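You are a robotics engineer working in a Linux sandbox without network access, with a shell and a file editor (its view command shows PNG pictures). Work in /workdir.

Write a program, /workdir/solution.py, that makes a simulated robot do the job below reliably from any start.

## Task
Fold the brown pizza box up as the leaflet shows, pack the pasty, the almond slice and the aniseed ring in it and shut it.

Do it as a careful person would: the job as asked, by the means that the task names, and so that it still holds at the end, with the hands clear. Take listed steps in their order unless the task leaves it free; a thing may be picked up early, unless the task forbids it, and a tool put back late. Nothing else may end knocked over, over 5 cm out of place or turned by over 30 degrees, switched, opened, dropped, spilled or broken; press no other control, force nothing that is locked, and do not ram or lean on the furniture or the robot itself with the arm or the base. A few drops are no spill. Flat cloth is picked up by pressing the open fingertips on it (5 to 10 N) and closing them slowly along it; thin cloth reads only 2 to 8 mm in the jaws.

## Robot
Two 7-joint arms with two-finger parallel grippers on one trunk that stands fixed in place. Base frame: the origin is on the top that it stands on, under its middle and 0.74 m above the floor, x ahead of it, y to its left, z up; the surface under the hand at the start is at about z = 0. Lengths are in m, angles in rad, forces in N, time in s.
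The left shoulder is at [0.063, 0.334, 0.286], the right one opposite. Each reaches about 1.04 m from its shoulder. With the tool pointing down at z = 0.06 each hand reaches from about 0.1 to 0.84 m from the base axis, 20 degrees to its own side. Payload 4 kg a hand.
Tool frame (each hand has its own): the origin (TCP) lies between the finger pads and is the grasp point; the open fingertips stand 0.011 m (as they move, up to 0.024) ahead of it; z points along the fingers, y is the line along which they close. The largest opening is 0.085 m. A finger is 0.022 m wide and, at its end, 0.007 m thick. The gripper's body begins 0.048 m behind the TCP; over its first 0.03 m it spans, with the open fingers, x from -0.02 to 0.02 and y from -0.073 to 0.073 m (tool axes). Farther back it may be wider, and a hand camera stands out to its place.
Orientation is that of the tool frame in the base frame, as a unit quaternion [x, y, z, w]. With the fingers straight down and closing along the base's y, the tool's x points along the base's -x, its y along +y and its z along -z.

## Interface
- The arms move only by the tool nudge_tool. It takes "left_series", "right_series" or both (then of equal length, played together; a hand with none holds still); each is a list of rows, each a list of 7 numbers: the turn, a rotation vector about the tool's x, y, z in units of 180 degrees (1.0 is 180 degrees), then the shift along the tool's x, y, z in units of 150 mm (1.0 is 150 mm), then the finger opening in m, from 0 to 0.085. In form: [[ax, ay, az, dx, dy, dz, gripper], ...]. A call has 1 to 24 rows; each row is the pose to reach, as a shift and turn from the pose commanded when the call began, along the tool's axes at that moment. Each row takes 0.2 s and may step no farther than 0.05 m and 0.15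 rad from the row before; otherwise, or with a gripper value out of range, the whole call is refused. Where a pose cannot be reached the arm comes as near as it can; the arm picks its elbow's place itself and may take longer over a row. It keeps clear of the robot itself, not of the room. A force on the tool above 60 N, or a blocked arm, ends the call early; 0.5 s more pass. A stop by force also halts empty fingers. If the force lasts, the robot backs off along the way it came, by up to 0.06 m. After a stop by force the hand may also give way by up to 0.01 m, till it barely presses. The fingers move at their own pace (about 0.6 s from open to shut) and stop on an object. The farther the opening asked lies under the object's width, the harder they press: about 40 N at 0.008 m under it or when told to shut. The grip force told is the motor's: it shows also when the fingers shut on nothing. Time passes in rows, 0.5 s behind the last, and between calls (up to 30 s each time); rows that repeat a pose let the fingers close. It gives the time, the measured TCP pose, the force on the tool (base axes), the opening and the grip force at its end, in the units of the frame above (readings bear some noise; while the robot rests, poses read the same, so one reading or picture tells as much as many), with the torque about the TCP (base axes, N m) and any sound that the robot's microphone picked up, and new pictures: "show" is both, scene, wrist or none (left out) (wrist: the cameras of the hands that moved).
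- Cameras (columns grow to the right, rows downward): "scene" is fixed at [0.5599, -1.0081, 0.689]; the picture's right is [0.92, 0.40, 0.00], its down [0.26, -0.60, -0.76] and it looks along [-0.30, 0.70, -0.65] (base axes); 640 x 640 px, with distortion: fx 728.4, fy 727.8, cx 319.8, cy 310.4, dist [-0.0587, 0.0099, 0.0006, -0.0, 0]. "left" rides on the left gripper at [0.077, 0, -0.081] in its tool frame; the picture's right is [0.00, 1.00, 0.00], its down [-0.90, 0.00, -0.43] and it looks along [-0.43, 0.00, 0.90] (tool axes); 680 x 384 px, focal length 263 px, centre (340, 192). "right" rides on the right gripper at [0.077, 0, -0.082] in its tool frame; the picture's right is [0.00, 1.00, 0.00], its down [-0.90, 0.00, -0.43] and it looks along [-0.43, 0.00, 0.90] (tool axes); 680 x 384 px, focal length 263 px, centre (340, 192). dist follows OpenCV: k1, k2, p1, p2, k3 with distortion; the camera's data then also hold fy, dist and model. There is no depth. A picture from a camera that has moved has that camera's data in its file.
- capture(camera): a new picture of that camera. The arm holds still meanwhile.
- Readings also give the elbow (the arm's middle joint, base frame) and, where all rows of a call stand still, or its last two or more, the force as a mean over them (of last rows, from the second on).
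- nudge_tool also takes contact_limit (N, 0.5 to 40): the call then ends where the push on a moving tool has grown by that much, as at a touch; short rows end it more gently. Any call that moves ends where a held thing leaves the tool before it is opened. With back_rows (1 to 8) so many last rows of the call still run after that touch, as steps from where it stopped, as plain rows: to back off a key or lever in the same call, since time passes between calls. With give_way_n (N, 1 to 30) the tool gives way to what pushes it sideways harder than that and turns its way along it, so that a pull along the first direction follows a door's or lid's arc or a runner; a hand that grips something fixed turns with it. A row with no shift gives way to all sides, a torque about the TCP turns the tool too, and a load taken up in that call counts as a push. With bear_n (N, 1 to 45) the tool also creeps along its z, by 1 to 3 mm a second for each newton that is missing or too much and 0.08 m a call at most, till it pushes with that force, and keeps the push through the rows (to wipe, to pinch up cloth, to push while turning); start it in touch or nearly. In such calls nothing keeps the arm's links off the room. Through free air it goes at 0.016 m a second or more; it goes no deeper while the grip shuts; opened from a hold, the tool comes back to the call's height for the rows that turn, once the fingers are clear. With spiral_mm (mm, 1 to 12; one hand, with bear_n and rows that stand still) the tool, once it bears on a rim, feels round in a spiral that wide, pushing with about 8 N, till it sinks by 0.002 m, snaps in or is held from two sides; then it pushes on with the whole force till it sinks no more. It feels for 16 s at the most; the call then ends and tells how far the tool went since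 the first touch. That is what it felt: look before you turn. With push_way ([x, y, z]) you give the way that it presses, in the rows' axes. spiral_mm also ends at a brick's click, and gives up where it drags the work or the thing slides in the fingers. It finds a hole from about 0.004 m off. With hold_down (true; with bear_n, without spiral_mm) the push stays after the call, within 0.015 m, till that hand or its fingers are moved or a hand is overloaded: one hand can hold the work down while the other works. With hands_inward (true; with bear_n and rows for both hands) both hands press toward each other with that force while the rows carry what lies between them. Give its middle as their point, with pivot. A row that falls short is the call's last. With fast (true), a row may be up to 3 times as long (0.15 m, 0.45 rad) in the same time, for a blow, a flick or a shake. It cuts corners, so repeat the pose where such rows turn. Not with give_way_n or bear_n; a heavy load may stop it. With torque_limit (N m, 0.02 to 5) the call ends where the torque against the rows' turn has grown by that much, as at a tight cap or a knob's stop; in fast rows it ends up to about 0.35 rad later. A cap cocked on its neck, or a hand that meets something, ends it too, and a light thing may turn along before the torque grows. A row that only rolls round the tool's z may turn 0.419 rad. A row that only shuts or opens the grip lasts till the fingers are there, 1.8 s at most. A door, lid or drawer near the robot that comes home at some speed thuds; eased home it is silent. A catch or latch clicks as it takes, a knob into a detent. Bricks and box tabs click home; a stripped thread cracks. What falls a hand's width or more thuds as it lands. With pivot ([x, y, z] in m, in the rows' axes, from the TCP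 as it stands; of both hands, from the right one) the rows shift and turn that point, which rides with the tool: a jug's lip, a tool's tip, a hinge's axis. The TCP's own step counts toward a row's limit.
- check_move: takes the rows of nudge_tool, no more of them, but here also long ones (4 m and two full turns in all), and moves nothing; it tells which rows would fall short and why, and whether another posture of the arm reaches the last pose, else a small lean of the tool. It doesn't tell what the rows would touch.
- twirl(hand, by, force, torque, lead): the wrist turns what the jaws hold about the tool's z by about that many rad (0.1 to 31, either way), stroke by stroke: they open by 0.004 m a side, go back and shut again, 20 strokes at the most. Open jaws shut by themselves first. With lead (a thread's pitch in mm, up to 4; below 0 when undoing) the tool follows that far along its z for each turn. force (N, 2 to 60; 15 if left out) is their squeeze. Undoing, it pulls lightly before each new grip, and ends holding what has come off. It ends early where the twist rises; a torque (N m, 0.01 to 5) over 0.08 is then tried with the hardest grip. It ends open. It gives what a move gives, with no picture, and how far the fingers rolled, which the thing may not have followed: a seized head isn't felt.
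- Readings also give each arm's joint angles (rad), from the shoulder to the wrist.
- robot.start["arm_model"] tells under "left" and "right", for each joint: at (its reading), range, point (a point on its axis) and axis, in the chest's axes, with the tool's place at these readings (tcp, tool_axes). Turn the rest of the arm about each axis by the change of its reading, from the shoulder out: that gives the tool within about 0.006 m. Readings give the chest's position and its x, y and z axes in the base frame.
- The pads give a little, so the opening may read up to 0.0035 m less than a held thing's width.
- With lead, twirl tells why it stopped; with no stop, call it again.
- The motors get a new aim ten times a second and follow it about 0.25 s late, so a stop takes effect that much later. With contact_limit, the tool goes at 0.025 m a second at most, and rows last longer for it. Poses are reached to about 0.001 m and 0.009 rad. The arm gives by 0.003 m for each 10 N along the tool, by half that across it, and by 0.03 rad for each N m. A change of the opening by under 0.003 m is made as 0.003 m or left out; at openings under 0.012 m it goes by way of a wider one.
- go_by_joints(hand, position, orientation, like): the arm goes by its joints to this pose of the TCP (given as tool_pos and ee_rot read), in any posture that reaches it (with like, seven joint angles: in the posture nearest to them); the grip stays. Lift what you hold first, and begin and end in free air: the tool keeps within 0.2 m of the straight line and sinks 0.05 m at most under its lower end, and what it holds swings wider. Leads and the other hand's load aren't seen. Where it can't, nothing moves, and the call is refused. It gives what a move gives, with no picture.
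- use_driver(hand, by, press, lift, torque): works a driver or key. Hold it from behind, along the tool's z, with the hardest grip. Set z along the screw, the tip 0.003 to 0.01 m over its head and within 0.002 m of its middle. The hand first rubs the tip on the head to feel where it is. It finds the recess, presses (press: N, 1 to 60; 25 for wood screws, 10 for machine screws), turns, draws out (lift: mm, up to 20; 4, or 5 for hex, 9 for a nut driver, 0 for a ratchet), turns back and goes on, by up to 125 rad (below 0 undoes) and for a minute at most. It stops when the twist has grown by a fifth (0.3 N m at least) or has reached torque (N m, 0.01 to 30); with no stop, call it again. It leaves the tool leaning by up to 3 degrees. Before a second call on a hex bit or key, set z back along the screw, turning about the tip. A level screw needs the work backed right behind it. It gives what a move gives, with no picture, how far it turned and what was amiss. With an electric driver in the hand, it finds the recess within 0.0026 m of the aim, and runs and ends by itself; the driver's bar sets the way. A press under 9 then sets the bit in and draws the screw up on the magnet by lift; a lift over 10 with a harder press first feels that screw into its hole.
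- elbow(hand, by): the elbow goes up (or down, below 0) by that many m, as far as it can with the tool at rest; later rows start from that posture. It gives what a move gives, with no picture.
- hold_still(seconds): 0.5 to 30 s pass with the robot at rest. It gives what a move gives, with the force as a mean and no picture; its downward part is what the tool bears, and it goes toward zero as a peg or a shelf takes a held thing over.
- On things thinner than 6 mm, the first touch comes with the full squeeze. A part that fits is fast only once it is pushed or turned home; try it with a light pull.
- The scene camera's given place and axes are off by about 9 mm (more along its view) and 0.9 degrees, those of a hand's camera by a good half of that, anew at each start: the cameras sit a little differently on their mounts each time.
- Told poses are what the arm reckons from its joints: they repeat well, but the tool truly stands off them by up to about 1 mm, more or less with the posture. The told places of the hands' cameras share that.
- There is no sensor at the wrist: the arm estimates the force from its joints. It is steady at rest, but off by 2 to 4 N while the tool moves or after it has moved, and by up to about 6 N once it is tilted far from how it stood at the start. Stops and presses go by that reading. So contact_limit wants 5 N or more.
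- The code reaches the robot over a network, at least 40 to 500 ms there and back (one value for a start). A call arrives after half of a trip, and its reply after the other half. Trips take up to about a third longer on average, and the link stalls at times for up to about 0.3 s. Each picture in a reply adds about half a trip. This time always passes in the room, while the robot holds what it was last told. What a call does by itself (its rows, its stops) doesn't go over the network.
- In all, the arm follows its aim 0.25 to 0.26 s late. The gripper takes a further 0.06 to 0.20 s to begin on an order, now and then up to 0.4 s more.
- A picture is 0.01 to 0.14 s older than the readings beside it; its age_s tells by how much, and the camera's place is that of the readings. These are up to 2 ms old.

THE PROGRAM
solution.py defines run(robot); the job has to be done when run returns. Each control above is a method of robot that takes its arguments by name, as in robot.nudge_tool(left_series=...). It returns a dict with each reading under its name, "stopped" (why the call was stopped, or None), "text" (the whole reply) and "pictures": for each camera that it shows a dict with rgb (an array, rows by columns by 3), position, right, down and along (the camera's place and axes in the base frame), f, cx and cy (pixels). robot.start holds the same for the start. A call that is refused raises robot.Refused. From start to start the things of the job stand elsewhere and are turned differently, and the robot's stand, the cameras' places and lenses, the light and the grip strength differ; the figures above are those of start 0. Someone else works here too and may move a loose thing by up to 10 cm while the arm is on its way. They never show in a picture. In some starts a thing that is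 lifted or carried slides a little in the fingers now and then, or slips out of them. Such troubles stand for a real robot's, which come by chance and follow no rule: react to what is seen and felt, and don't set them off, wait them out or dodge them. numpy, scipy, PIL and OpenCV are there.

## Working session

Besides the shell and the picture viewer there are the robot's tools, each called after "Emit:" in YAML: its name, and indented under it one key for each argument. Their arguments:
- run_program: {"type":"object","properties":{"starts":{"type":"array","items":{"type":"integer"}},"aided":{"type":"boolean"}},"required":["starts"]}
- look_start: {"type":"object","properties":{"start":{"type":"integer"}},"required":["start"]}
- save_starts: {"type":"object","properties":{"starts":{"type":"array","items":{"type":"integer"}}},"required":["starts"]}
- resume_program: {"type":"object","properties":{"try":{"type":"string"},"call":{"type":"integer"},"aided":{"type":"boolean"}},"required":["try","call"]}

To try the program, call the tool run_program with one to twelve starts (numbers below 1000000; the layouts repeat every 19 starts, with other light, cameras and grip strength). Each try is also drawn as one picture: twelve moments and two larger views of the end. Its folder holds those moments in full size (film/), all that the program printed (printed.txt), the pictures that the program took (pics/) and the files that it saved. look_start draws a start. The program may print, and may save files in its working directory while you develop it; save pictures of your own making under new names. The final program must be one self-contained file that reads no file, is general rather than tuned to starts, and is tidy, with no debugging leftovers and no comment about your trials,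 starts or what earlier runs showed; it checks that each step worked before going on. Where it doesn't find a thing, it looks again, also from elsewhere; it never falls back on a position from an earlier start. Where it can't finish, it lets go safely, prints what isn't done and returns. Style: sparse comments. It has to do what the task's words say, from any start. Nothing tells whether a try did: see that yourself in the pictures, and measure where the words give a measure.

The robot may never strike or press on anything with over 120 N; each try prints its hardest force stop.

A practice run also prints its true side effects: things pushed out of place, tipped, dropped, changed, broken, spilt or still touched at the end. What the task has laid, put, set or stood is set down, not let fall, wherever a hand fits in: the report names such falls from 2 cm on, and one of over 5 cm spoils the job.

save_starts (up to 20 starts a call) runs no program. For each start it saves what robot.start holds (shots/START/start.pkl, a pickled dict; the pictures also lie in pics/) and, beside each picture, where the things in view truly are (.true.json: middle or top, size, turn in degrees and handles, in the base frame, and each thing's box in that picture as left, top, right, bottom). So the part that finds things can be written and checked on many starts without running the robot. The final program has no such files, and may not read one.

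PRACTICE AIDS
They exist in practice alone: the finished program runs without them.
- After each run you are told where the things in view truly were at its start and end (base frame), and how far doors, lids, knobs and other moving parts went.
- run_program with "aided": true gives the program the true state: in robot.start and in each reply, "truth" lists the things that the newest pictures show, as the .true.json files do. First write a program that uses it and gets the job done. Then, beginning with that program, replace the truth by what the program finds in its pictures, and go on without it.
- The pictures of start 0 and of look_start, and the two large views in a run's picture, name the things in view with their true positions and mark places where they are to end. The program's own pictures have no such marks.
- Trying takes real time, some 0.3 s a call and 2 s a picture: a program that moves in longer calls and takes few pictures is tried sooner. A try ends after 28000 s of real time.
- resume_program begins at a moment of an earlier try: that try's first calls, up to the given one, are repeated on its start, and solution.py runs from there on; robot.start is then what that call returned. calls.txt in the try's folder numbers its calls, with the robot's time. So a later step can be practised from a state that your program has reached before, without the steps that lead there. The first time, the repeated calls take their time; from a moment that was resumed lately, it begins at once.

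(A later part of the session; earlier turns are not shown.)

```bash
cd /workdir && cat src/80_job.py
```

```text
# ---------------------------------------------------------------- the job

class Job:
    def __init__(self, robot):
        self.rig = Rig(robot)
        self.arms = self.rig.arms
        self.troubles = (Failed, robot.Refused)
        self.place, self.room = None, None
        self.folds = dict.fromkeys(list(PANELS)[1:], 0)
        self.packed, self.trails, self.tries = {}, {}, Counter()

    @property
    def frame(self):
        return on_table(self.place)

    @property
    def solids(self):
        return self.room.solids + [solid._replace(pose=self.frame @ solid.pose) for solid in box_solids(self.folds)]

    @property
    def landmarks(self):
        corners = box_corners(self.folds)
        return np.vstack([carried(self.frame, corners['floor']), carried(self.frame, corners['lid']),
                          solid_corners(leaflet_solid(self.room.leaflet))])

    def viewpoints(self, arm, target, height, solids):
        """Postures from which a hand's camera looks down on a point, the most upright first."""
        poses = []
        for tilt, aside, toward, side in itertools.product((15, 0), (0, 70, 140, 220), range(0, 360, 45),
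                                                           range(0, 360, 30)):
            axes = down(side, -tilt, side)
            camera = np.array([*target[:2] + aside * ray(toward), height])
            poses.append((aside - tilt, pose_of(camera - axes @ CAMERA, axes)))
        joints, spare = arm.posture(np.array([pose for _, pose in sorted(poses, key=lambda pair: pair[0])]))
        return joints[np.minimum(2 * spare, clearance(*arm.balls(joints, 85), solids)) > 30]

    def look_from(self, arm, target, height, solids, roll=None):
        postures = self.viewpoints(arm, target, height, solids)
        roll = arm.joints[6] if roll is None else roll
        for posture in postures[(abs(postures[:, 6] - roll) + np.linspace(0, 2, len(postures))).argsort()]:
            if rest_room(self.rig.other(arm), parts := [standing(arm, posture, 85)], solids).max() > 25:
                self.rig.bring(parts, solids)
                return self.rig.views(arm.name)
        raise Failed('there is no place to look from')

    def nearest(self, point):
        return min(self.arms, key=lambda arm: norm(arm.shoulder[:2] - point[:2]))

    def overview(self, arm):
        with contextlib.suppress(Failed):
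            return self.look_from(arm, self.frame @ (0, 70, 0, 1), 400, self.solids) + self.rig.views('scene')
        return self.rig.views()

    def survey(self):
        """Finds everything on the table, and from the flat blank how the cameras truly sit."""
        rig = self.rig
        middle = np.mean([arm.pose[:3, 3] for arm in self.arms], 0) * [0.6, 1, 0]
        for arm in self.arms:
            rig.nudge(arm, max(0, 310 - arm.pose[2, 3]) * Z)
        unknown = ROBOT_BODY + [TABLE_TOP._replace(pose=shifted(TABLE_TOP.pose, 265 * Z))]
        for height, roll in ((440, 1.3), (480, 0.8), (410, 1.8)):
            rig.mounts.update({camera: np.zeros(6) for camera in rig.mounts})
            views = rig.views('left', 'right')
            rig.bring([], unknown)
            views += rig.views()
            self.place = search_box(views, middle, (500, 650, 180), self.folds)
            for arm, sign in itertools.product(self.arms, (-1, 1)):
                views += self.look_from(arm, self.frame @ (0, 70, 0, 1), height, unknown, sign * roll)
            wrong, doubt, self.place = fit_blank(views, self.place)
            self.room = search_room(views, self.place)
            if self.room and doubt < 1 and wrong < 0.012:
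                for arm in self.arms[::-1]:
                    views += self.look_from(arm, self.frame @ (0, 30, 0, 1), 240, self.solids, 0)
                self.place, _, _ = fit_box(views, self.place, self.folds, {}, list(rig.mounts), (8, 4, 3))
                if misfit(views[-2:], self.place, self.folds) < 0.02:
                    return
        raise Failed('the flat box, the board or the leaflet is not in sight')

    def measure(self, views, changed=(), guesses=()):
        """Updates the box's place and folds; the changed groups of folds may stand anyhow."""
        guesses = guesses or [self.folds]
        springy = [names for names in SPRINGY if names not in changed]
        searches = [(0, changed), (160, [*changed, *(names for names in springy if guesses[0][names[-1]])])]
        near = self.nearest(self.place)
        for arm, last_resort in ((None, []), (near, []), (self.rig.other(near), [(400, [*changed, *springy])])):
            if arm:
                views = views + self.overview(arm)
            self.room.leaflet = track(self.room.leaflet, leaflet_probes(views[-3:], self.place, self.folds))
            for (reach, groups), guess in itertools.product(searches + last_resort, guesses):
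                place = search_box(views, self.place, (reach, reach, reach / 3.5), guess) if reach else self.place
                place, folds, doubt = match_box(views, place, guess, groups, self.room)
                if misfit(views, place, folds, self.room) < 0.018:
                    if doubt < 0.6:
                        self.place, self.folds = place, folds
                        return
                    if not arm:
                        break
        raise Failed('the box is not in sight')

    def confirm(self, arm):
        if misfit(self.rig.views(arm.name, 'scene'), self.place, self.folds, self.room) > 0.04:
            raise Failed('the box has moved')

    def slide(self, merit, suits):
        """Moves the box by its walls to a place that suits, if there is one."""
        way = plan_slide(merit, suits, self.place, self.folds, self.arms, self.room)
        while way is not None and len(way) > 1:
            part, count = plan_hold([self.place, *way[1:]], self.folds, self.arms, self.room)
            if not part:
                raise Failed('no hand can move the box')
            arm, (above, *along) = part.arm, part.ways[:count + 1]
            self.rig.bring([part], self.solids)
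            self.confirm(arm)
            self.rig.play({arm: along[:1]})
            self.rig.nudge(arm, gap=0)
            self.rig.play({arm: [grip._replace(pose=shifted(grip.pose, Z), gap=0) for grip in along]}, stride=12)
            self.place, way = way[count - 1], way[count - 1:]
            self.rig.nudge(arm, gap=above.gap)
            self.rig.nudge(arm, 60 * Z)
            self.measure(self.rig.views())

    def choose(self, groups):
        """The next step and the arms' parts in it; the box is moved where there is no room."""
        def first_step(place):
            for make, step in steps.items():
                if parts := plan_step(step, self.arms, on_table(place), self.room, least):
                    return make, parts
            return None

        def fresh(make):
            """The step, with less merit for the ways of doing it that have failed."""
            step = make(self.folds)
            return step._replace(**{kind: [
                move._replace(merit=max(4, move.merit - 6 * self.tries[make, kind, number]))
                for number, move in enumerate(getattr(step, kind))] for kind in ('moves', 'helps')})

        steps = {make: fresh(make) for make in groups[0]}
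        can_slide = max(self.folds[name + ' side'] for name in SIDES.values()) > 75
        for least, slide in itertools.product((13, 8, 3), (can_slide, False)):
            if found := first_step(self.place):
                return found
            if slide:
                self.slide(partial(room_ahead, groups, self.folds, self.arms, self.room, least + 2), first_step)
        raise Failed('there is no room to ' + steps[groups[0][0]].name)

    def attempt(self, make, parts):
        """Carries a step out and sees that it worked."""
        rig, planned = self.rig, self.landmarks
        self.tries.update((make, kind, part.number) for kind, part in zip(('moves', 'helps'), parts))
        rig.bring(parts, self.solids)
        self.measure(rig.views())
        if norm(self.landmarks - planned).max() > 25:
            raise Failed('the box or the leaflet has moved')
        step = make(self.folds)
        tracks = {part.arm: moves[part.number].ways for part, moves in zip(parts, (step.moves, step.helps))}
        if held := holds_still(parts[-1].ways):
            (worker, work), (holder, holding) = tracks.items()
            rig.play({holder: holding[:2]}, self.frame)
            self.confirm(worker)
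        guesses, self.folds = [*step.stages[::-1], self.folds], step.stages[-1]
        try:
            if held:
                rig.play({holder: holding[2:]}, self.frame)
                rig.feel_through(worker, work, self.frame)
                rig.play({holder: holding[::-1]}, self.frame)
            else:
                rig.play(tracks, self.frame)
        except self.troubles:
            rig.let_go()
            guesses.append(guesses.pop(0))
        self.measure(rig.views(), step.wanted, guesses)
        if not self.meets(step):
            views = self.overview(self.nearest(self.place))
            guesses.sort(key=lambda guess: round(misfit(views, self.place, guess, self.room), 2))
            self.measure(views, step.wanted, guesses)
        if not self.meets(step):
            raise Failed('could not ' + step.name)
        self.tries.clear()

    def meets(self, step):
        return self.rig.clicks >= step.clicks and all(low <= sum(self.folds[name] for name in names) <= high
                                                      for names, (low, high) in step.wanted.items())

    def persist(self, action, tries):
        """Repeats an action that fails, each time with the hands freed and a new look at the box."""
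        for _ in range(tries - 1):
            try:
                return action()
            except self.troubles:
                self.rig.let_go()
                self.measure(self.rig.views())
        return action()

    def fold(self, groups=FOLDING):
        def next_step():
            make, parts = self.choose(groups + SHUTTING)
            self.attempt(make, parts)
            return make

        while groups:
            done = self.persist(next_step, 12)
            groups = [group for group in ([make for make in groups[0] if make is not done], *groups[1:]) if group]

    def shut(self):
        def lower_and_press():
            if not self.meets(lower_lid(self.folds)):
                self.attempt(*self.choose(SHUTTING))
            self.attempt(*self.choose(SHUTTING[1:]))

        self.persist(lower_and_press, 5)

    def level(self, place):
        return ground(place, self.room.board, self.place)

    def foods_near(self, target, foods):
        """Looks from above a point for some pastries."""
        room, found = self.room, {}
        [view] = self.look_from(self.nearest(target), target, 290, self.solids)
        room.board = track(room.board, board_probes([view], self.place, self.folds))
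        room.leaflet = track(room.leaflet, leaflet_probes([view], self.place, self.folds))
        for food in foods:
            place, score = search_food(view, food, target, 150, self.level(target), room)
            if self.level(place) != self.level(target):
                place, score = search_food(view, food, place, 40, self.level(place), room)
            if score > 1.22:
                found[food] = place
        return found

    def find_foods(self):
        """The pastries that are not packed; each is sought where it has last been, then beside that."""
        loose, trails = {}, [*reversed(self.trails.items()), *((food, [self.room.board]) for food in FOODS)]
        asides = [(0, 0, 0), (70, 70, 0), (-70, -70, 0), (70, -70, 0), (-70, 70, 0)]
        for aside, (sought, trail) in itertools.product(asides, trails):
            for target in trail:
                missing = [food for food in FOODS if food not in loose | self.packed]
                if sought not in missing:
                    break
                for food, place in self.foods_near(target + aside, missing).items():
                    spot = seen_from(self.place, place)
                    outward = abs(carried(on_table(spot), food.outline(0))[:, :2] - (0, 4)).max()
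                    if outward < np.interp(self.tries[food], (1, 4), (78, 88)):
                        self.packed[food] = spot
                    else:
                        loose[food] = place
        if len(loose | self.packed) < len(FOODS):
            raise Failed('a pastry is not in sight')
        return loose

    def carry(self, food, loose):
        """Lays a pastry into the box."""
        def planned(box):
            high = [solid._replace(pose=on_table(box) @ solid.pose)
                    for solid in box_solids(self.folds) if solid.pose[2, 3] > 45]
            return plan_carry(food, loose, self.room.board, self.packed, box, self.arms, self.room.solids[1:] + high)

        def nearness(boxes):
            return -norm((on_table(boxes) @ (0, -150, 0, 1))[:, :2] - place[:2]) / 10

        rig, place = self.rig, loose[food]
        self.tries[food] += 1
        if not planned(self.place):
            self.slide(nearness, planned)
        if not (part := planned(self.place)):
            raise Failed(f'there is no room to carry the {food.name}')
        arm, (above, close, *lower), (*over, lay, away) = part.arm, part.ways[:9], part.ways[9:]
        rig.bring([part], self.solids)
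        rig.play({arm: [close]})
        seen, score = search_food(*rig.views(arm.name), food, place, 40, self.level(place), self.room)
        if score < 0.75 or any(abs((seen - place)[:2] @ arm.pose[:2, :2]) > (14, 9)):
            raise Failed(f'the {food.name} has moved')
        rig.play({arm: lower}, stride=1.2, contact_limit=6)
        rig.grip_gently(arm, lay.gap)
        try:
            for ways in (over[:1], over[1:], [lay]):
                if arm.squeeze < 0.4:
                    raise Failed(f'the {food.name} is not in the fingers')
                rig.play({arm: [way._replace(gap=arm.gap) for way in ways]}, stride=18, carrying=True)
        finally:
            self.trails[food] = [arm.pose[:3, 3], *(way.at for way in over[::3])]
            rig.nudge(arm, gap=arm.gap + 12)
        rig.play({arm: [away._replace(gap=arm.gap)]})

    def pack(self):
        """Packs the pastries in their order, save where one lies in another's way."""
        def pack_one():
            if loose := self.find_foods():
                self.carry(min((food for food in FOODS if food in loose), key=lambda food: (
                    self.tries[food] // 2, not grips_on(food, loose, self.room.board, self.place))), loose)
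            return loose

        for _ in range(9):
            if not self.persist(pack_one, 10):
                return
        raise Failed('the pastries do not stay in the box')

    def leave(self):
        with contextlib.suppress(*self.troubles):
            self.rig.let_go()
            if self.room:
                self.rig.bring([], self.solids)


def run(robot):
    job = Job(robot)
    tasks = [('find the things', job.survey), ('fold the box', job.fold),
             ('pack the pastries', job.pack), ('shut the box', job.shut)]
    try:
        while tasks:
            tasks[0][1]()
            tasks.pop(0)
    except Exception as trouble:
        print(f'Stopped: {trouble}. Not done: {", ".join(name for name, _ in tasks)}.')
    job.leave()
```

```bash
cd /workdir && cat src/*.py > solution.py && python -m py_compile solution.py && grep -n "truth\|open(\|pickle\|print(" solution.py; python -m pyflakes solution.py 2>/dev/null | head
```

```text
1902:        print(f'Stopped: {trouble}. Not done: {", ".join(name for name, _ in tasks)}.')
```

```bash
cd /workdir && diff -r src_065 src | head -230
```

```text
diff -r src_065/30_box.py src/30_box.py
113c113
<     return np.c_[(26 + margin) * ray(np.arange(0, 360, 15)).T, np.full(24, 11)]
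---
>     return np.c_[(26.4 + margin) * ray(np.arange(0, 360, 15)).T, np.full(24, 11)]
133c133
<          Food('aniseed ring', ring_outline, crust, range(0, 360, 45), (39, -29))]
---
>          Food('aniseed ring', ring_outline, crust, range(0, 360, 30), (39, -29))]
diff -r src_065/40_moves.py src/40_moves.py
282,285c282,285
< def carry_food(start, via, end, twist, lean, level, width, gap):
<     """Down to a pastry, easing any close neighbour aside, and low over the wall; in the base frame."""
<     def hand(at, height, gap=width, pause=0):
<         return touch((*at[:2], height + 11 * sin(abs(lean))), down(at[2]) @ turn(Y, lean), gap, pause=pause)
---
> def carry_food(start, via, end, twist, lean, grip):
>     """Down to a pastry, easing it clear of what is close, and low over the wall; in the base frame."""
>     def hand(at, height, gap=grip.width):
>         return touch((*at[:2], height + 11 * sin(abs(lean))), down(at[2]) @ turn(Y, lean), gap)
288,292c288,296
<     clear, spread = max(gap, width + 12), hand(start, level + 15, min(85, width + 30), 0.4)
<     return [hand(start, 75, gap), hand(start, level + 28, gap), hand(start, level + 15, gap),
<             spread, spread._replace(gap=clear), hand(start, level + 3)._replace(gap=clear),
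<             *(hand(at, 51) for at in [*np.linspace(start, via, 9), *np.linspace(via, end, 4)[1:]]),
<             hand(end, CARD + 4), hand(end, 75)]
---
>     above, close, between = (hand(start, height, grip.gap) for height in (75, grip.top + 28, grip.top + 15))
>     clear, spread = (np.clip(grip.width + extra, grip.gap, 85) for extra in (12, 24))
>     slack = np.sign(grip.shove) * (clear - grip.width) / 2
>     pushed, pick = (start + np.r_[by * ray(start[2] + 90), 0] for by in (grip.shove + slack, grip.shove))
>     return [above, close, *(between._replace(gap=gap, pause=0.6) for gap in (grip.gap, spread, clear)),
>             *(hand(at, grip.top + (3 if grip.shove else 13), clear) for at in (start, pushed, pick)),
>             hand(pick, grip.level + 3)._replace(gap=clear),
>             *(hand(at, 51 + grip.hang) for at in [*np.linspace(pick, via, 9), *np.linspace(via, end, 4)[1:]]),
>             hand(end, CARD + 4 + grip.hang), hand(end, 75)]
diff -r src_065/50_plan.py src/50_plan.py
3a4
> Grip = namedtuple('Grip', 'angle width gap top shove level hang')
247,248c248,256
< def grips_on(food, loose):
<     """The roomiest turns and openings with which the fingertips fit round a pastry."""
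---
> def ground(points, board, box, wall=CARD):
>     """The height of the board, the box's floor, its wall or the table at some points."""
>     on_board = (abs(seen_from(board, points)[..., :2]) < (62, 134)).all(-1)
>     outward = abs(seen_from(box, points)[..., :2]).max(-1)
>     return np.select([on_board, outward < 82, outward < 92], [12, CARD, wall])
> 
> 
> def grips_on(food, loose, board, box):
>     """The roomiest and lowest grips round a pastry; one beside the board is shoved clear of it first."""
250,255c258,268
<     for extra in (28, 20, 14, 10, 7):
<         gaps = {angle: food.width(angle) + extra for angle in food.turns}
<         if grips := [(angle, gap) for angle, gap in gaps.items() if gap <= 85 and extra / 3 < room_beside(
<                 carried(on_table(loose[food] + (0, 0, angle)), finger_prints(gap, 7)), others)]:
<             return grips
<     return []
---
>     base, grips = ground(loose[food], board, box), {-np.inf: []}
>     for angle, extra, shove in itertools.product(food.turns, (28, 20, 14, 10, 7), range(-48, 49, 12)):
>         width, frame = food.width(angle), on_table(loose[food] + (0, 0, angle))
>         prints = carried(frame, np.array([[finger_prints(width + more, 7) + by * Y for more in (extra, 12, 0)]
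>                                           for by in (0, shove)]))
>         levels = np.maximum(base, ground(prints, board, box, WALL))
>         top, level = levels.max(), levels[1].max()
>         if width + extra <= 85 and top < WALL and room_beside(prints[:, 0], others).min() > extra / 3:
>             merit = round(extra - 3 * level - 3 * levels[1].mean() - abs(shove) / 1.2)
>             grips.setdefault(merit, []).append(Grip(angle, width, width + extra, top, shove, level, level - base))
>     return grips[max(grips)]
258c271
< def plan_carry(food, loose, level, packed, box, arms, solids):
---
> def plan_carry(food, loose, board, packed, box, arms, solids):
264,265c277,278
<     for angle, gap in grips_on(food, loose):
<         start, end = loose[food] + (0, 0, angle), in_box(free_slot(food, angle, packed))
---
>     for grip in grips_on(food, loose, board, box):
>         start, end = loose[food] + (0, 0, grip.angle), in_box(free_slot(food, grip.angle, packed))
270c283
<             moves.append(Move(carry_food(start, via, end, twist, lean, level, food.width(angle), gap),
---
>             moves.append(Move(carry_food(start, via, end, twist, lean, grip),
diff -r src_065/70_rig.py src/70_rig.py
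54c54
<                 if carrying:
---
>                 if carrying and all(arm.squeeze < 0.4 for arm in tracks):
106,107c106,107
<         """Shuts the fingers bit by bit, each time from a wider gap, till they just hold."""
<         for gap in np.arange(width + 0.3, width - 8, -0.35):
---
>         """Shuts the fingers bit by bit, each time from a wider gap, till they just hold and keep holding."""
>         for gap in np.arange(width + 0.3, width - 9, -0.35):
109,110c109,112
<             if arm.squeeze > 2.7:
<                 return
---
>             if arm.squeeze > 1.7:
>                 self.play({arm: [Way(arm.aim, gap, pause=1.6)]})
>                 if arm.squeeze > 1.2:
>                     return
diff -r src_065/80_job.py src/80_job.py
213,216c213
<         """The height of what a pastry lies on at a place."""
<         if (abs(seen_from(self.room.board, place)[:2]) < (62, 134)).all():
<             return 12
<         return CARD if (abs(seen_from(self.place, place)[:2]) < 90).all() else 0
---
>         return ground(place, self.room.board, self.place)
243c240,241
<                     if abs(carried(on_table(spot), food.outline(0))[:, :2] - (0, 4)).max() < 78:
---
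>                     outward = abs(carried(on_table(spot), food.outline(0))[:, :2] - (0, 4)).max()
>                     if outward < np.interp(self.tries[food], (1, 4), (78, 88)):
256c254
<             return plan_carry(food, loose, level, self.packed, box, self.arms, self.room.solids[1:] + high)
---
>             return plan_carry(food, loose, self.room.board, self.packed, box, self.arms, self.room.solids[1:] + high)
261c259,260
<         rig, place, level = self.rig, loose[food], self.level(loose[food])
---
>         rig, place = self.rig, loose[food]
>         self.tries[food] += 1
266c265
<         arm, (above, close, *lower), (*over, lay, away) = part.arm, part.ways[:6], part.ways[6:]
---
>         arm, (above, close, *lower), (*over, lay, away) = part.arm, part.ways[:9], part.ways[9:]
269,270c268,269
<         seen, score = search_food(*rig.views(arm.name), food, place, 40, level, self.room)
<         if score < 0.75 or norm(seen[:2] - place[:2]) > 9:
---
>         seen, score = search_food(*rig.views(arm.name), food, place, 40, self.level(place), self.room)
>         if score < 0.75 or any(abs((seen - place)[:2] @ arm.pose[:2, :2]) > (14, 9)):
275a275,276
>                 if arm.squeeze < 0.4:
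>                     raise Failed(f'the {food.name} is not in the fingers')
279c280
<         rig.nudge(arm, gap=arm.gap + 12)
---
>             rig.nudge(arm, gap=arm.gap + 12)
286,287c287,288
<                 self.carry(max((food for food in FOODS if food in loose),
<                                key=lambda food: bool(grips_on(food, loose))), loose)
---
>                 self.carry(min((food for food in FOODS if food in loose), key=lambda food: (
>                     self.tries[food] // 2, not grips_on(food, loose, self.room.board, self.place))), loose)
291c292
<             if not self.persist(pack_one, 6):
---
>             if not self.persist(pack_one, 10):
```

```bash
cd /workdir && cp -r src src_070 && cmp <(cat src/*.py) solution.py
```

```text
(no output)
```

Emit:
run_program:
  starts: [102,103,104,105,106,107,108,109,110,111,112,113]

```text
start 102: the program ran to its end; ended at 1202 s after 486 calls; force stops 0; side effects: none; picture: runs/070_start102/film.png
truly, at the start (base frame, m): brown pizza box middle [0.275, -0.311, 0.002], turned 42.0 degrees; pasty middle [0.37, -0.621, 0.023], turned -44.0 degrees; brown pizza box inside top [0.274, -0.31, 0.003], turned 42.0 degrees; almond slice middle [0.428, -0.561, 0.023], turned -44.0 degrees; aniseed ring middle [0.488, -0.5, 0.022], turned -44.0 degrees; brown pizza box leaflet middle [0.46, -0.114, 0.133], turned -61.0 degrees; baking board middle [0.428, -0.561, 0.006], turned -44.0 degrees; brown pizza box inner wall middle [0.379, -0.426, 0.002], turned to 0.0 degrees (shut 90.0, open 0.0); brown pizza box wall top middle [0.364, -0.41, 0.002], turned to 0.0 degrees (shut 90.0, open 0.0); brown pizza box left front ear middle [0.272, -0.465, 0.002], turned to 0.0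 degrees (shut 90.0, open 0.0); brown pizza box front wall middle [0.349, -0.393, 0.002], turned to -0.0 degrees (shut 90.0, open 0.0); brown pizza box right front ear middle [0.428, -0.323, 0.002], turned to 0.0 degrees (shut 90.0, open 0.0); brown pizza box left side middle [0.197, -0.383, 0.002], turned to 0.0 degrees (shut 90.0, open 0.0); brown pizza box right side middle [0.353, -0.24, 0.002], turned to 0.0 degrees (shut 90.0, open 0.0); brown pizza box right back ear middle [0.279, -0.159, 0.002], turned to 0.0 degrees (shut 90.0, open 0.0)
truly, at the end (base frame, m): brown pizza box inside top [0.304, -0.449, 0.003], turned -48.0 degrees; brown pizza box lid middle [0.306, -0.447, 0.038], turned to 90.3 degrees (shut 90.0, open 0.0); brown pizza box wall top middle [0.237, -0.509, 0.04], turned to 90.0 degrees (shut 90.0, open 0.0); brown pizza box right lid wing middle [0.36, -0.51, 0.024], turned to 86.9 degrees (shut 90.0, open 0.0); brown pizza box right side middle [0.361, -0.515, 0.021], turned to 89.5 degrees (shut 90.0, open 0.0); brown pizza box lid flap middle [0.243, -0.504, 0.022], turned to 94.4 degrees (shut 90.0, open 0.0); brown pizza box inner wall middle [0.24, -0.507, 0.021], turned to 88.9 degrees (shut 90.0, open 0.0); brown pizza box front wall middle [0.235, -0.511, 0.021], turned to 89.2 degrees (shut 90.0, open 0.0); brown pizza box back wall middle [0.371, -0.389, 0.021], turned to 90.6 degrees (shut 90.0, open 0.0); baking board middle [0.428, -0.561, 0.006], turned -44.0 degrees; brown pizza box left side middle [0.245, -0.386, 0.021], turned to 89.6 degrees (shut 90.0, open 0.0); brown pizza box leaflet middle [0.46, -0.114, 0.133], turned -61.0 degrees
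truly, parts that move: brown pizza box inner wall turns from 90 (shut) to 0 (open) degrees: 0 at the start, 0 to 108.6 on the way, 88.9 at the end; brown pizza box wall top turns from 90 (shut) to 0 (open) degrees: 0 at the start, 0 to 90.2 on the way, 90 at the end; brown pizza box left front ear turns from 90 (shut) to 0 (open) degrees: 0 at the start, -71.9 to 145.8 on the way, 89.5 at the end; brown pizza box front wall turns from 90 (shut) to 0 (open) degrees: -0 at the start, -0 to 90.8 on the way, 89.2 at the end; brown pizza box right front ear turns from 90 (shut) to 0 (open) degrees: 0 at the start, -62.3 to 146.8 on the way, 89.5 at the end; brown pizza box left side turns from 90 (shut) to 0 (open) degrees: 0 at the start, 0 to 158.5 on the way, 89.6 at the end; brown pizza box right side turns from 90 (shut) to 0 (open) degrees: 0 at the start, 0 to 155.5 on the way, 89.5 at the end; brown pizza box right back ear turns from 90 (shut) to 0 (open) degrees: 0 at the start, -62.2 to 146 on the way, 85.6 at the end

start 103: the program ran to its end; ended at 1228 s after 472 calls; force stops 0; side effects: none; picture: runs/070_start103/film.png
truly, at the start (base frame, m): brown pizza box middle [0.294, -0.37, 0.002], turned 44.0 degrees; pasty middle [0.386, -0.618, 0.023], turned -47.0 degrees; brown pizza box inside top [0.293, -0.368, 0.003], turned 44.0 degrees; almond slice middle [0.447, -0.56, 0.023], turned -47.0 degrees; aniseed ring middle [0.509, -0.502, 0.022], turned -47.0 degrees; baking board middle [0.447, -0.56, 0.006], turned -47.0 degrees; brown pizza box inner wall middle [0.402, -0.481, 0.002], turned to 0.0 degrees (shut 90.0, open 0.0); brown pizza box wall top middle [0.387, -0.465, 0.002], turned to 0.0 degrees (shut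 90.0, open 0.0); brown pizza box front wall middle [0.371, -0.449, 0.002], turned to -0.0 degrees (shut 90.0, open 0.0); brown pizza box right front ear middle [0.448, -0.377, 0.002], turned to 0.0 degrees (shut 90.0, open 0.0); brown pizza box left front ear middle [0.296, -0.523, 0.002], turned to 0.0 degrees (shut 90.0, open 0.0); brown pizza box leaflet middle [0.339, -0.033, 0.133], turned -33.0 degrees; brown pizza box right side middle [0.37, -0.296, 0.002], turned to 0.0 degrees (shut 90.0, open 0.0); brown pizza box left side middle [0.218, -0.443, 0.002], turned to 0.0 degrees (shut 90.0, open 0.0); brown pizza box back wall middle [0.217, -0.29, 0.002], turned to -0.0 degrees (shut 90.0, open 0.0); brown pizza box right back ear middle [0.294, -0.217, 0.002], turned to 0.0 degrees (shut 90.0, open 0.0)
truly, at the end (base frame, m): brown pizza box inside top [0.388, -0.344, 0.003], turned 93.0 degrees; brown pizza box leaflet middle [0.339, -0.033, 0.133], turned -33.0 degrees; brown pizza box left lid wing middle [0.393, -0.427, 0.022], turned to 87.0 degrees (shut 90.0, open 0.0); brown pizza box left side middle [0.395, -0.431, 0.021], turned to 89.6 degrees (shut 90.0, open 0.0); brown pizza box lid middle [0.385, -0.344, 0.037], turned to 91.2 degrees (shut 90.0, open 0.0); brown pizza box wall top middle [0.478, -0.339, 0.04], turned to 90.4 degrees (shut 90.0, open 0.0); brown pizza box back wall middle [0.299, -0.35, 0.021], turned to 90.6 degrees (shut 90.0, open 0.0); baking board middle [0.447, -0.56, 0.006], turned -47.0 degrees; brown pizza box lid flap middle [0.47, -0.339, 0.019], turned to 93.4 degrees (shut 90.0, open 0.0); brown pizza box inner wall middle [0.475, -0.339, 0.021], turned to 88.6 degrees (shut 90.0, open 0.0); brown pizza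 box front wall middle [0.482, -0.339, 0.021], turned to 89.2 degrees (shut 90.0, open 0.0); brown pizza box right side middle [0.385, -0.258, 0.021], turned to 89.5 degrees (shut 90.0, open 0.0)
truly, parts that move: brown pizza box inner wall turns from 90 (shut) to 0 (open) degrees: 0 at the start, 0 to 109 on the way, 88.6 at the end; brown pizza box wall top turns from 90 (shut) to 0 (open) degrees: 0 at the start, 0 to 94.8 on the way, 90.4 at the end; brown pizza box front wall turns from 90 (shut) to 0 (open) degrees: -0 at the start, -0 to 90.7 on the way, 89.2 at the end; brown pizza box right front ear turns from 90 (shut) to 0 (open) degrees: 0 at the start, -73.5 to 146.4 on the way, 89.5 at the end; brown pizza box left front ear turns from 90 (shut) to 0 (open) degrees: 0 at the start, -69.8 to 144.2 on the way, 89.5 at the end; brown pizza box right side turns from 90 (shut) to 0 (open) degrees: 0 at the start, 0 to 159 on the way, 89.5 at the end; brown pizza box left side turns from 90 (shut) to 0 (open) degrees: 0 at the start, 0 to 157.8 on the way, 89.6 at the end; brown pizza box back wall turns from 90 (shut) to 0 (open) degrees: -0 at the start, -1.1 to 90.8 on the way, 90.6 at the end

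start 104: the program ran to its end; ended at 1318 s after 587 calls; force stops 0; side effects: none; picture: runs/070_start104/film.png
truly, at the start (base frame, m): brown pizza box middle [0.175, -0.214, 0.002], turned 34.0 degrees; pasty middle [0.452, -0.436, 0.023], turned 148.0 degrees; brown pizza box inside top [0.175, -0.213, 0.003], turned 34.0 degrees; almond slice middle [0.407, -0.507, 0.023], turned 148.0 degrees; aniseed ring middle [0.362, -0.579, 0.022], turned 148.0 degrees; brown pizza box leaflet middle [0.482, -0.092, 0.133], turned -45.0 degrees; brown pizza box right back ear middle [0.202, -0.064, 0.002], turned to 0.0 degrees (shut 90.0, open 0.0); brown pizza box right side middle [0.263, -0.156, 0.002], turned to 0.0 degrees (shut 90.0, open 0.0); baking board middle [0.407, -0.507, 0.006], turned 148.0 degrees; brown pizza box right lid wing middle [0.134, 0.021, 0.002], turned to 0.0 degrees (shut 90.0, open 0.0); brown pizza box right front ear middle [0.325, -0.249, 0.002], turned to 0.0 degrees (shut 90.0, open 0.0); brown pizza box back wall middle [0.114, -0.122, 0.002], turned to -0.0 degrees (shut 90.0, open 0.0); brown pizza box lid middle [0.055, -0.034, 0.002], turned to 0.0 degrees (shut 90.0, open 0.0); brown pizza box front wall middle [0.237, -0.306, 0.002], turned to -0.0 degrees (shut 90.0, open 0.0); brown pizza box inner wall middle [0.262, -0.343, 0.002], turned to 0.0 degrees (shut 90.0, open 0.0); brown pizza box wall top middle [0.249, -0.325, 0.002], turned to 0.0 degrees (shut 90.0, open 0.0)
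truly, at the end (base frame, m): brown pizza box inside top [0.339, -0.276, 0.003], turned 104.0 degrees; baking board middle [0.407, -0.507, 0.006], turned 148.0 degrees; brown pizza box left lid wing middle [0.358, -0.357, 0.023], turned to 86.9 degrees (shut 90.0, open 0.0); brown pizza box left side middle [0.361, -0.36, 0.021], turned to 89.4 degrees (shut 90.0, open 0.0); brown pizza box leaflet middle [0.482, -0.092, 0.133], turned -45.0 degrees; brown pizza box lid middle [0.336, -0.277, 0.037], turned to 91.0 degrees (shut 90.0, open 0.0); brown pizza box back wall middle [0.251, -0.297, 0.021], turned to 90.6 degrees (shut 90.0, open 0.0); brown pizza box wall top middle [0.426, -0.255, 0.04], turned to 86.1 degrees (shut 90.0, open 0.0); brown pizza box right side middle [0.32, -0.191, 0.021], turned to 89.4 degrees (shut 90.0, open 0.0)
truly, parts that move: brown pizza box right back ear turns from 90 (shut) to 0 (open) degrees: 0 at the start, -71.7 to 145.8 on the way, 89 at the end; brown pizza box right side turns from 90 (shut) to 0 (open) degrees: 0 at the start, 0 to 158.4 on the way, 89.4 at the end; brown pizza box right lid wing turns from 90 (shut) to 0 (open) degrees: 0 at the start, 0 to 102.1 on the way, 86.9 at the end; brown pizza box right front ear turns from 90 (shut) to 0 (open) degrees: 0 at the start, -71.7 to 143.9 on the way, 89.5 at the end; brown pizza box back wall turns from 90 (shut) to 0 (open) degrees: -0 at the start, -0 to 90.8 on the way, 90.6 at the end; brown pizza box lid turns from 90 (shut) to 0 (open) degrees: 0 at the start, -0.4 to 91 on the way, 91 at the end; brown pizza box front wall turns from 90 (shut) to 0 (open) degrees: -0 at the start, -0 to 90.7 on the way, 89.2 at the end; brown pizza box inner wall turns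 from 90 (shut) to 0 (open) degrees: 0 at the start, 0 to 109 on the way, 92.8 at the end

start 105: the program ran to its end; ended at 1129 s after 518 calls; force stops 0; side effects: none; picture: runs/070_start105/film.png
truly, at the start (base frame, m): brown pizza box middle [0.169, 0.058, 0.002], turned -14.0 degrees; pasty middle [0.374, -0.266, 0.023], turned 99.0 degrees; brown pizza box inside top [0.169, 0.06, 0.003], turned -14.0 degrees; almond slice middle [0.292, -0.278, 0.023], turned 99.0 degrees; aniseed ring middle [0.207, -0.291, 0.022], turned 99.0 degrees; brown pizza box leaflet middle [0.454, 0.055, 0.133], turned -103.0 degrees; baking board middle [0.292, -0.278, 0.006], turned 99.0 degrees; brown pizza box right side middle [0.271, 0.032, 0.002], turned to 0.0 degrees (shut 90.0, open 0.0); brown pizza box right back ear middle [0.298, 0.139, 0.002], turned to 0.0 degrees (shut 90.0, open 0.0); brown pizza box right front ear middle [0.243, -0.076, 0.002], turned to 0.0 degrees (shut 90.0, open 0.0)
truly, at the end (base frame, m): brown pizza box inside top [0.184, 0.06, 0.003], turned 176.0 degrees; brown pizza box leaflet middle [0.454, 0.055, 0.133], turned -103.0 degrees; brown pizza box wall top middle [0.189, 0.15, 0.039], turned to 92.3 degrees (shut 90.0, open 0.0); brown pizza box left lid wing middle [0.266, 0.054, 0.022], turned to 87.0 degrees (shut 90.0, open 0.0); brown pizza box left side middle [0.27, 0.056, 0.021], turned to 89.8 degrees (shut 90.0, open 0.0); brown pizza box lid middle [0.183, 0.057, 0.036], turned to 91.7 degrees (shut 90.0, open 0.0); brown pizza box front wall middle [0.189, 0.153, 0.021], turned to 89.2 degrees (shut 90.0, open 0.0); brown pizza box inner wall middle [0.189, 0.146, 0.021],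 turned to 86.7 degrees (shut 90.0, open 0.0); brown pizza box lid flap middle [0.189, 0.141, 0.019], turned to 94.6 degrees (shut 90.0, open 0.0); baking board middle [0.292, -0.278, 0.006], turned 99.0 degrees; brown pizza box back wall middle [0.178, -0.03, 0.021], turned to 90.3 degrees (shut 90.0, open 0.0); brown pizza box right side middle [0.097, 0.067, 0.021], turned to 89.2 degrees (shut 90.0, open 0.0)
truly, parts that move: brown pizza box right side turns from 90 (shut) to 0 (open) degrees: 0 at the start, 0 to 158.2 on the way, 89.2 at the end; brown pizza box right back ear turns from 90 (shut) to 0 (open) degrees: 0 at the start, -71 to 140.8 on the way, 89 at the end; brown pizza box right front ear turns from 90 (shut) to 0 (open) degrees: 0 at the start, -71.1 to 146 on the way, 89.5 at the end; brown pizza box right lid wing turns from 90 (shut) to 0 (open) degrees: 0 at the start, 0 to 105.2 on the way, 86.9 at the end; brown pizza box back wall turns from 90 (shut) to 0 (open) degrees: -0 at the start, -0.2 to 90.9 on the way, 90.3 at the end; brown pizza box lid turns from 90 (shut) to 0 (open) degrees: 0 at the start, -0.3 to 91.7 on the way, 91.7 at the end; brown pizza box left back ear turns from 90 (shut) to 0 (open) degrees: 0 at the start, -72.1 to 146.2 on the way, 89.7 at the end; brown pizza box lid flap turns from 90 (shut) to 0 (open) degrees: 0 at the start, -0.2 to 165.6 on the way, 94.6 at the end

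start 106: the program ran to its end; ended at 2059 s after 717 calls; force stops 1, the hardest at 82 N; side effects: none; picture: runs/070_start106/film.png
truly, at the start (base frame, m): brown pizza box middle [0.263, -0.429, 0.002], turned 18.0 degrees; pasty middle [0.458, -0.672, 0.023], turned -24.0 degrees; brown pizza box inside top [0.263, -0.427, 0.003], turned 18.0 degrees; almond slice middle [0.492, -0.596, 0.023], turned -24.0 degrees; aniseed ring middle [0.526, -0.518, 0.022], turned -24.0 degrees; baking board middle [0.492, -0.596, 0.006], turned -24.0 degrees; brown pizza box right front ear middle [0.397, -0.503, 0.002], turned to 0.0 degrees (shut 90.0, open 0.0); brown pizza box inner wall middle [0.31, -0.577, 0.002], turned to 0.0 degrees (shut 90.0, open 0.0); brown pizza box wall top middle [0.303, -0.556, 0.002], turned to 0.0 degrees (shut 90.0, open 0.0); brown pizza box leaflet middle [0.573, -0.255, 0.133], turned -39.0 degrees; brown pizza box front wall middle [0.296, -0.534, 0.002], turned to -0.0 degrees (shut 90.0, open 0.0); brown pizza box right side middle [0.364, -0.397, 0.002], turned to 0.0 degrees (shut 90.0, open 0.0); brown pizza box left front ear middle [0.196, -0.567, 0.002], turned to 0.0 degrees (shut 90.0, open 0.0); brown pizza box left side middle [0.162, -0.46, 0.002], turned to 0.0 degrees (shut 90.0, open 0.0); brown pizza box right lid wing middle [0.289, -0.191, 0.002], turned to 0.0 degrees (shut 90.0, open 0.0); brown pizza box right back ear middle [0.33, -0.292, 0.002], turned to 0.0 degrees (shut 90.0, open 0.0)
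truly, at the end (base frame, m): brown pizza box middle [0.315, -0.37, 0.002], turned 28.0 degrees; pasty middle [0.458, -0.672, 0.023], turned -24.0 degrees; brown pizza box inside top [0.314, -0.369, 0.003], turned 28.0 degrees; almond slice middle [0.492, -0.596, 0.023], turned -24.0 degrees; aniseed ring middle [0.526, -0.518, 0.022], turned -24.0 degrees; brown pizza box wall top middle [0.356, -0.449, 0.04], turned to 89.8 degrees (shut 90.0, open 0.0); brown pizza box front wall middle [0.358, -0.452, 0.021], turned to 89.2 degrees (shut 90.0, open 0.0); brown pizza box left side middle [0.239, -0.411, 0.021], turned to 90.5 degrees (shut 90.0, open 0.0); brown pizza box right side middle [0.392, -0.33, 0.021], turned to 88.9 degrees (shut 90.0, open 0.0); baking board middle [0.492, -0.596, 0.006], turned -24.0 degrees; brown pizza box lid flap middle [0.177, -0.111, 0.057], turned to 91.7 degrees (shut 90.0, open 0.0); brown pizza box left back ear middle [0.216, -0.322, 0.02], turned to 86.5 degrees (shut 90.0, open 0.0); brown pizza box right lid wing middle [0.295, -0.139, 0.034], turned to 51.1 degrees (shut 90.0, open 0.0); brown pizza box right back ear middle [0.329, -0.258, 0.021], turned to 78.5 degrees (shut 90.0, open 0.0); brown pizza box back wall middle [0.263, -0.273, 0.002], turned to 2.2 degrees (shut 90.0, open 0.0)
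truly, parts that move: brown pizza box right front ear turns from 90 (shut) to 0 (open) degrees: 0 at the start, -41.2 to 144.2 on the way, 89.5 at the end; brown pizza box inner wall turns from 90 (shut) to 0 (open) degrees: 0 at the start, 0 to 109.4 on the way, 89.1 at the end; brown pizza box wall top turns from 90 (shut) to 0 (open) degrees: 0 at the start, 0 to 91.8 on the way, 89.8 at the end; brown pizza box front wall turns from 90 (shut) to 0 (open) degrees: -0 at the start, -0 to 90.9 on the way, 89.2 at the end; brown pizza box right side turns from 90 (shut) to 0 (open) degrees: 0 at the start, 0 to 149.7 on the way, 88.9 at the end; brown pizza box left front ear turns from 90 (shut) to 0 (open) degrees: 0 at the start, -67 to 147.3 on the way, 89.5 at the end; brown pizza box left side turns from 90 (shut) to 0 (open) degrees: 0 at the start, 0 to 157 on the way, 90.5 at the end; brown pizza box right lid wing turns from 90 (shut) to 0 (open) degrees: 0 at the start, 0 to 102.2 on the way, 51.1 at the end
Stopped: there is no room to fold up the back wall. Not done: fold the box, pack the pastries, shut the box.

start 107: the program ran to its end; ended at 1005 s after 437 calls; force stops 0; side effects: none; picture: runs/070_start107/film.png
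truly, at the start (base frame, m): brown pizza box middle [0.313, -0.438, 0.002], turned 66.0 degrees; pasty middle [0.52, -0.545, 0.023], turned 160.0 degrees; brown pizza box inside top [0.311, -0.437, 0.003], turned 66.0 degrees; almond slice middle [0.492, -0.623, 0.023], turned 160.0 degrees; aniseed ring middle [0.463, -0.703, 0.022], turned 160.0 degrees; brown pizza box front wall middle [0.414, -0.482, 0.002], turned to -0.0 degrees (shut 90.0, open 0.0); brown pizza box wall top middle [0.435, -0.491, 0.002], turned to 0.0 degrees (shut 90.0, open 0.0); brown pizza box inner wall middle [0.455, -0.5, 0.002], turned to 0.0 degrees (shut 90.0, open 0.0); brown pizza box leaflet middle [0.591, -0.23, 0.133], turned -54.0 degrees; brown pizza box right front ear middle [0.457, -0.386, 0.002], turned to 0.0 degrees (shut 90.0, open 0.0); brown pizza box left front ear middle [0.373, -0.579, 0.002], turned to 0.0 degrees (shut 90.0, open 0.0); brown pizza box right side middle [0.355, -0.341, 0.002], turned to 0.0 degrees (shut 90.0, open 0.0); brown pizza box left side middle [0.27, -0.534, 0.002], turned to 0.0 degrees (shut 90.0, open 0.0); baking board middle [0.492, -0.623, 0.006], turned 160.0 degrees; brown pizza box back wall middle [0.211, -0.393, 0.002], turned to -0.0 degrees (shut 90.0, open 0.0); brown pizza box right back ear middle [0.254, -0.297, 0.002], turned to 0.0 degrees (shut 90.0, open 0.0)
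truly, at the end (base frame, m): brown pizza box middle [0.345, -0.348, 0.002], turned 84.0 degrees; brown pizza box inside top [0.344, -0.348, 0.003], turned 84.0 degrees; brown pizza box lid middle [0.341, -0.347, 0.037], turned to 91.0 degrees (shut 90.0, open 0.0); brown pizza box wall top middle [0.433, -0.357, 0.04], turned to 90.4 degrees (shut 90.0, open 0.0); brown pizza box left lid wing middle [0.335, -0.43, 0.023], turned to 87.0 degrees (shut 90.0, open 0.0); brown pizza box left side middle [0.337, -0.434, 0.021], turned to 89.7 degrees (shut 90.0, open 0.0); brown pizza box lid flap middle [0.426, -0.356, 0.02], turned to 92.5 degrees (shut 90.0, open 0.0); brown pizza box front wall middle [0.437, -0.357, 0.021], turned to 89.2 degrees (shut 90.0, open 0.0); brown pizza box back wall middle [0.254, -0.339, 0.021], turned to 90.6 degrees (shut 90.0, open 0.0); brown pizza box right side middle [0.354, -0.262, 0.021], turned to 89.6 degrees (shut 90.0, open 0.0); brown pizza box leaflet middle [0.591, -0.23, 0.133], turned -54.0 degrees; baking board middle [0.492, -0.623, 0.006], turned 160.0 degrees
truly, parts that move: brown pizza box front wall turns from 90 (shut) to 0 (open) degrees: -0 at the start, -0 to 90.5 on the way, 89.2 at the end; brown pizza box wall top turns from 90 (shut) to 0 (open) degrees: 0 at the start, 0 to 92.7 on the way, 90.4 at the end; brown pizza box inner wall turns from 90 (shut) to 0 (open) degrees: 0 at the start, 0 to 109.1 on the way, 88.5 at the end; brown pizza box right front ear turns from 90 (shut) to 0 (open) degrees: 0 at the start, -73.8 to 147.8 on the way, 89.5 at the end; brown pizza box left front ear turns from 90 (shut) to 0 (open) degrees: 0 at the start, -71.5 to 145.6 on the way, 89.5 at the end; brown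 pizza box right side turns from 90 (shut) to 0 (open) degrees: 0 at the start, 0 to 159.1 on the way, 89.6 at the end; brown pizza box left side turns from 90 (shut) to 0 (open) degrees: 0 at the start, 0 to 158.3 on the way, 89.7 at the end; brown pizza box back wall turns from 90 (shut) to 0 (open) degrees: -0 at the start, -0.5 to 90.7 on the way, 90.6 at the end

start 108: the program ran to its end; ended at 1053 s after 482 calls; force stops 0; side effects: none; picture: runs/070_start108/film.png
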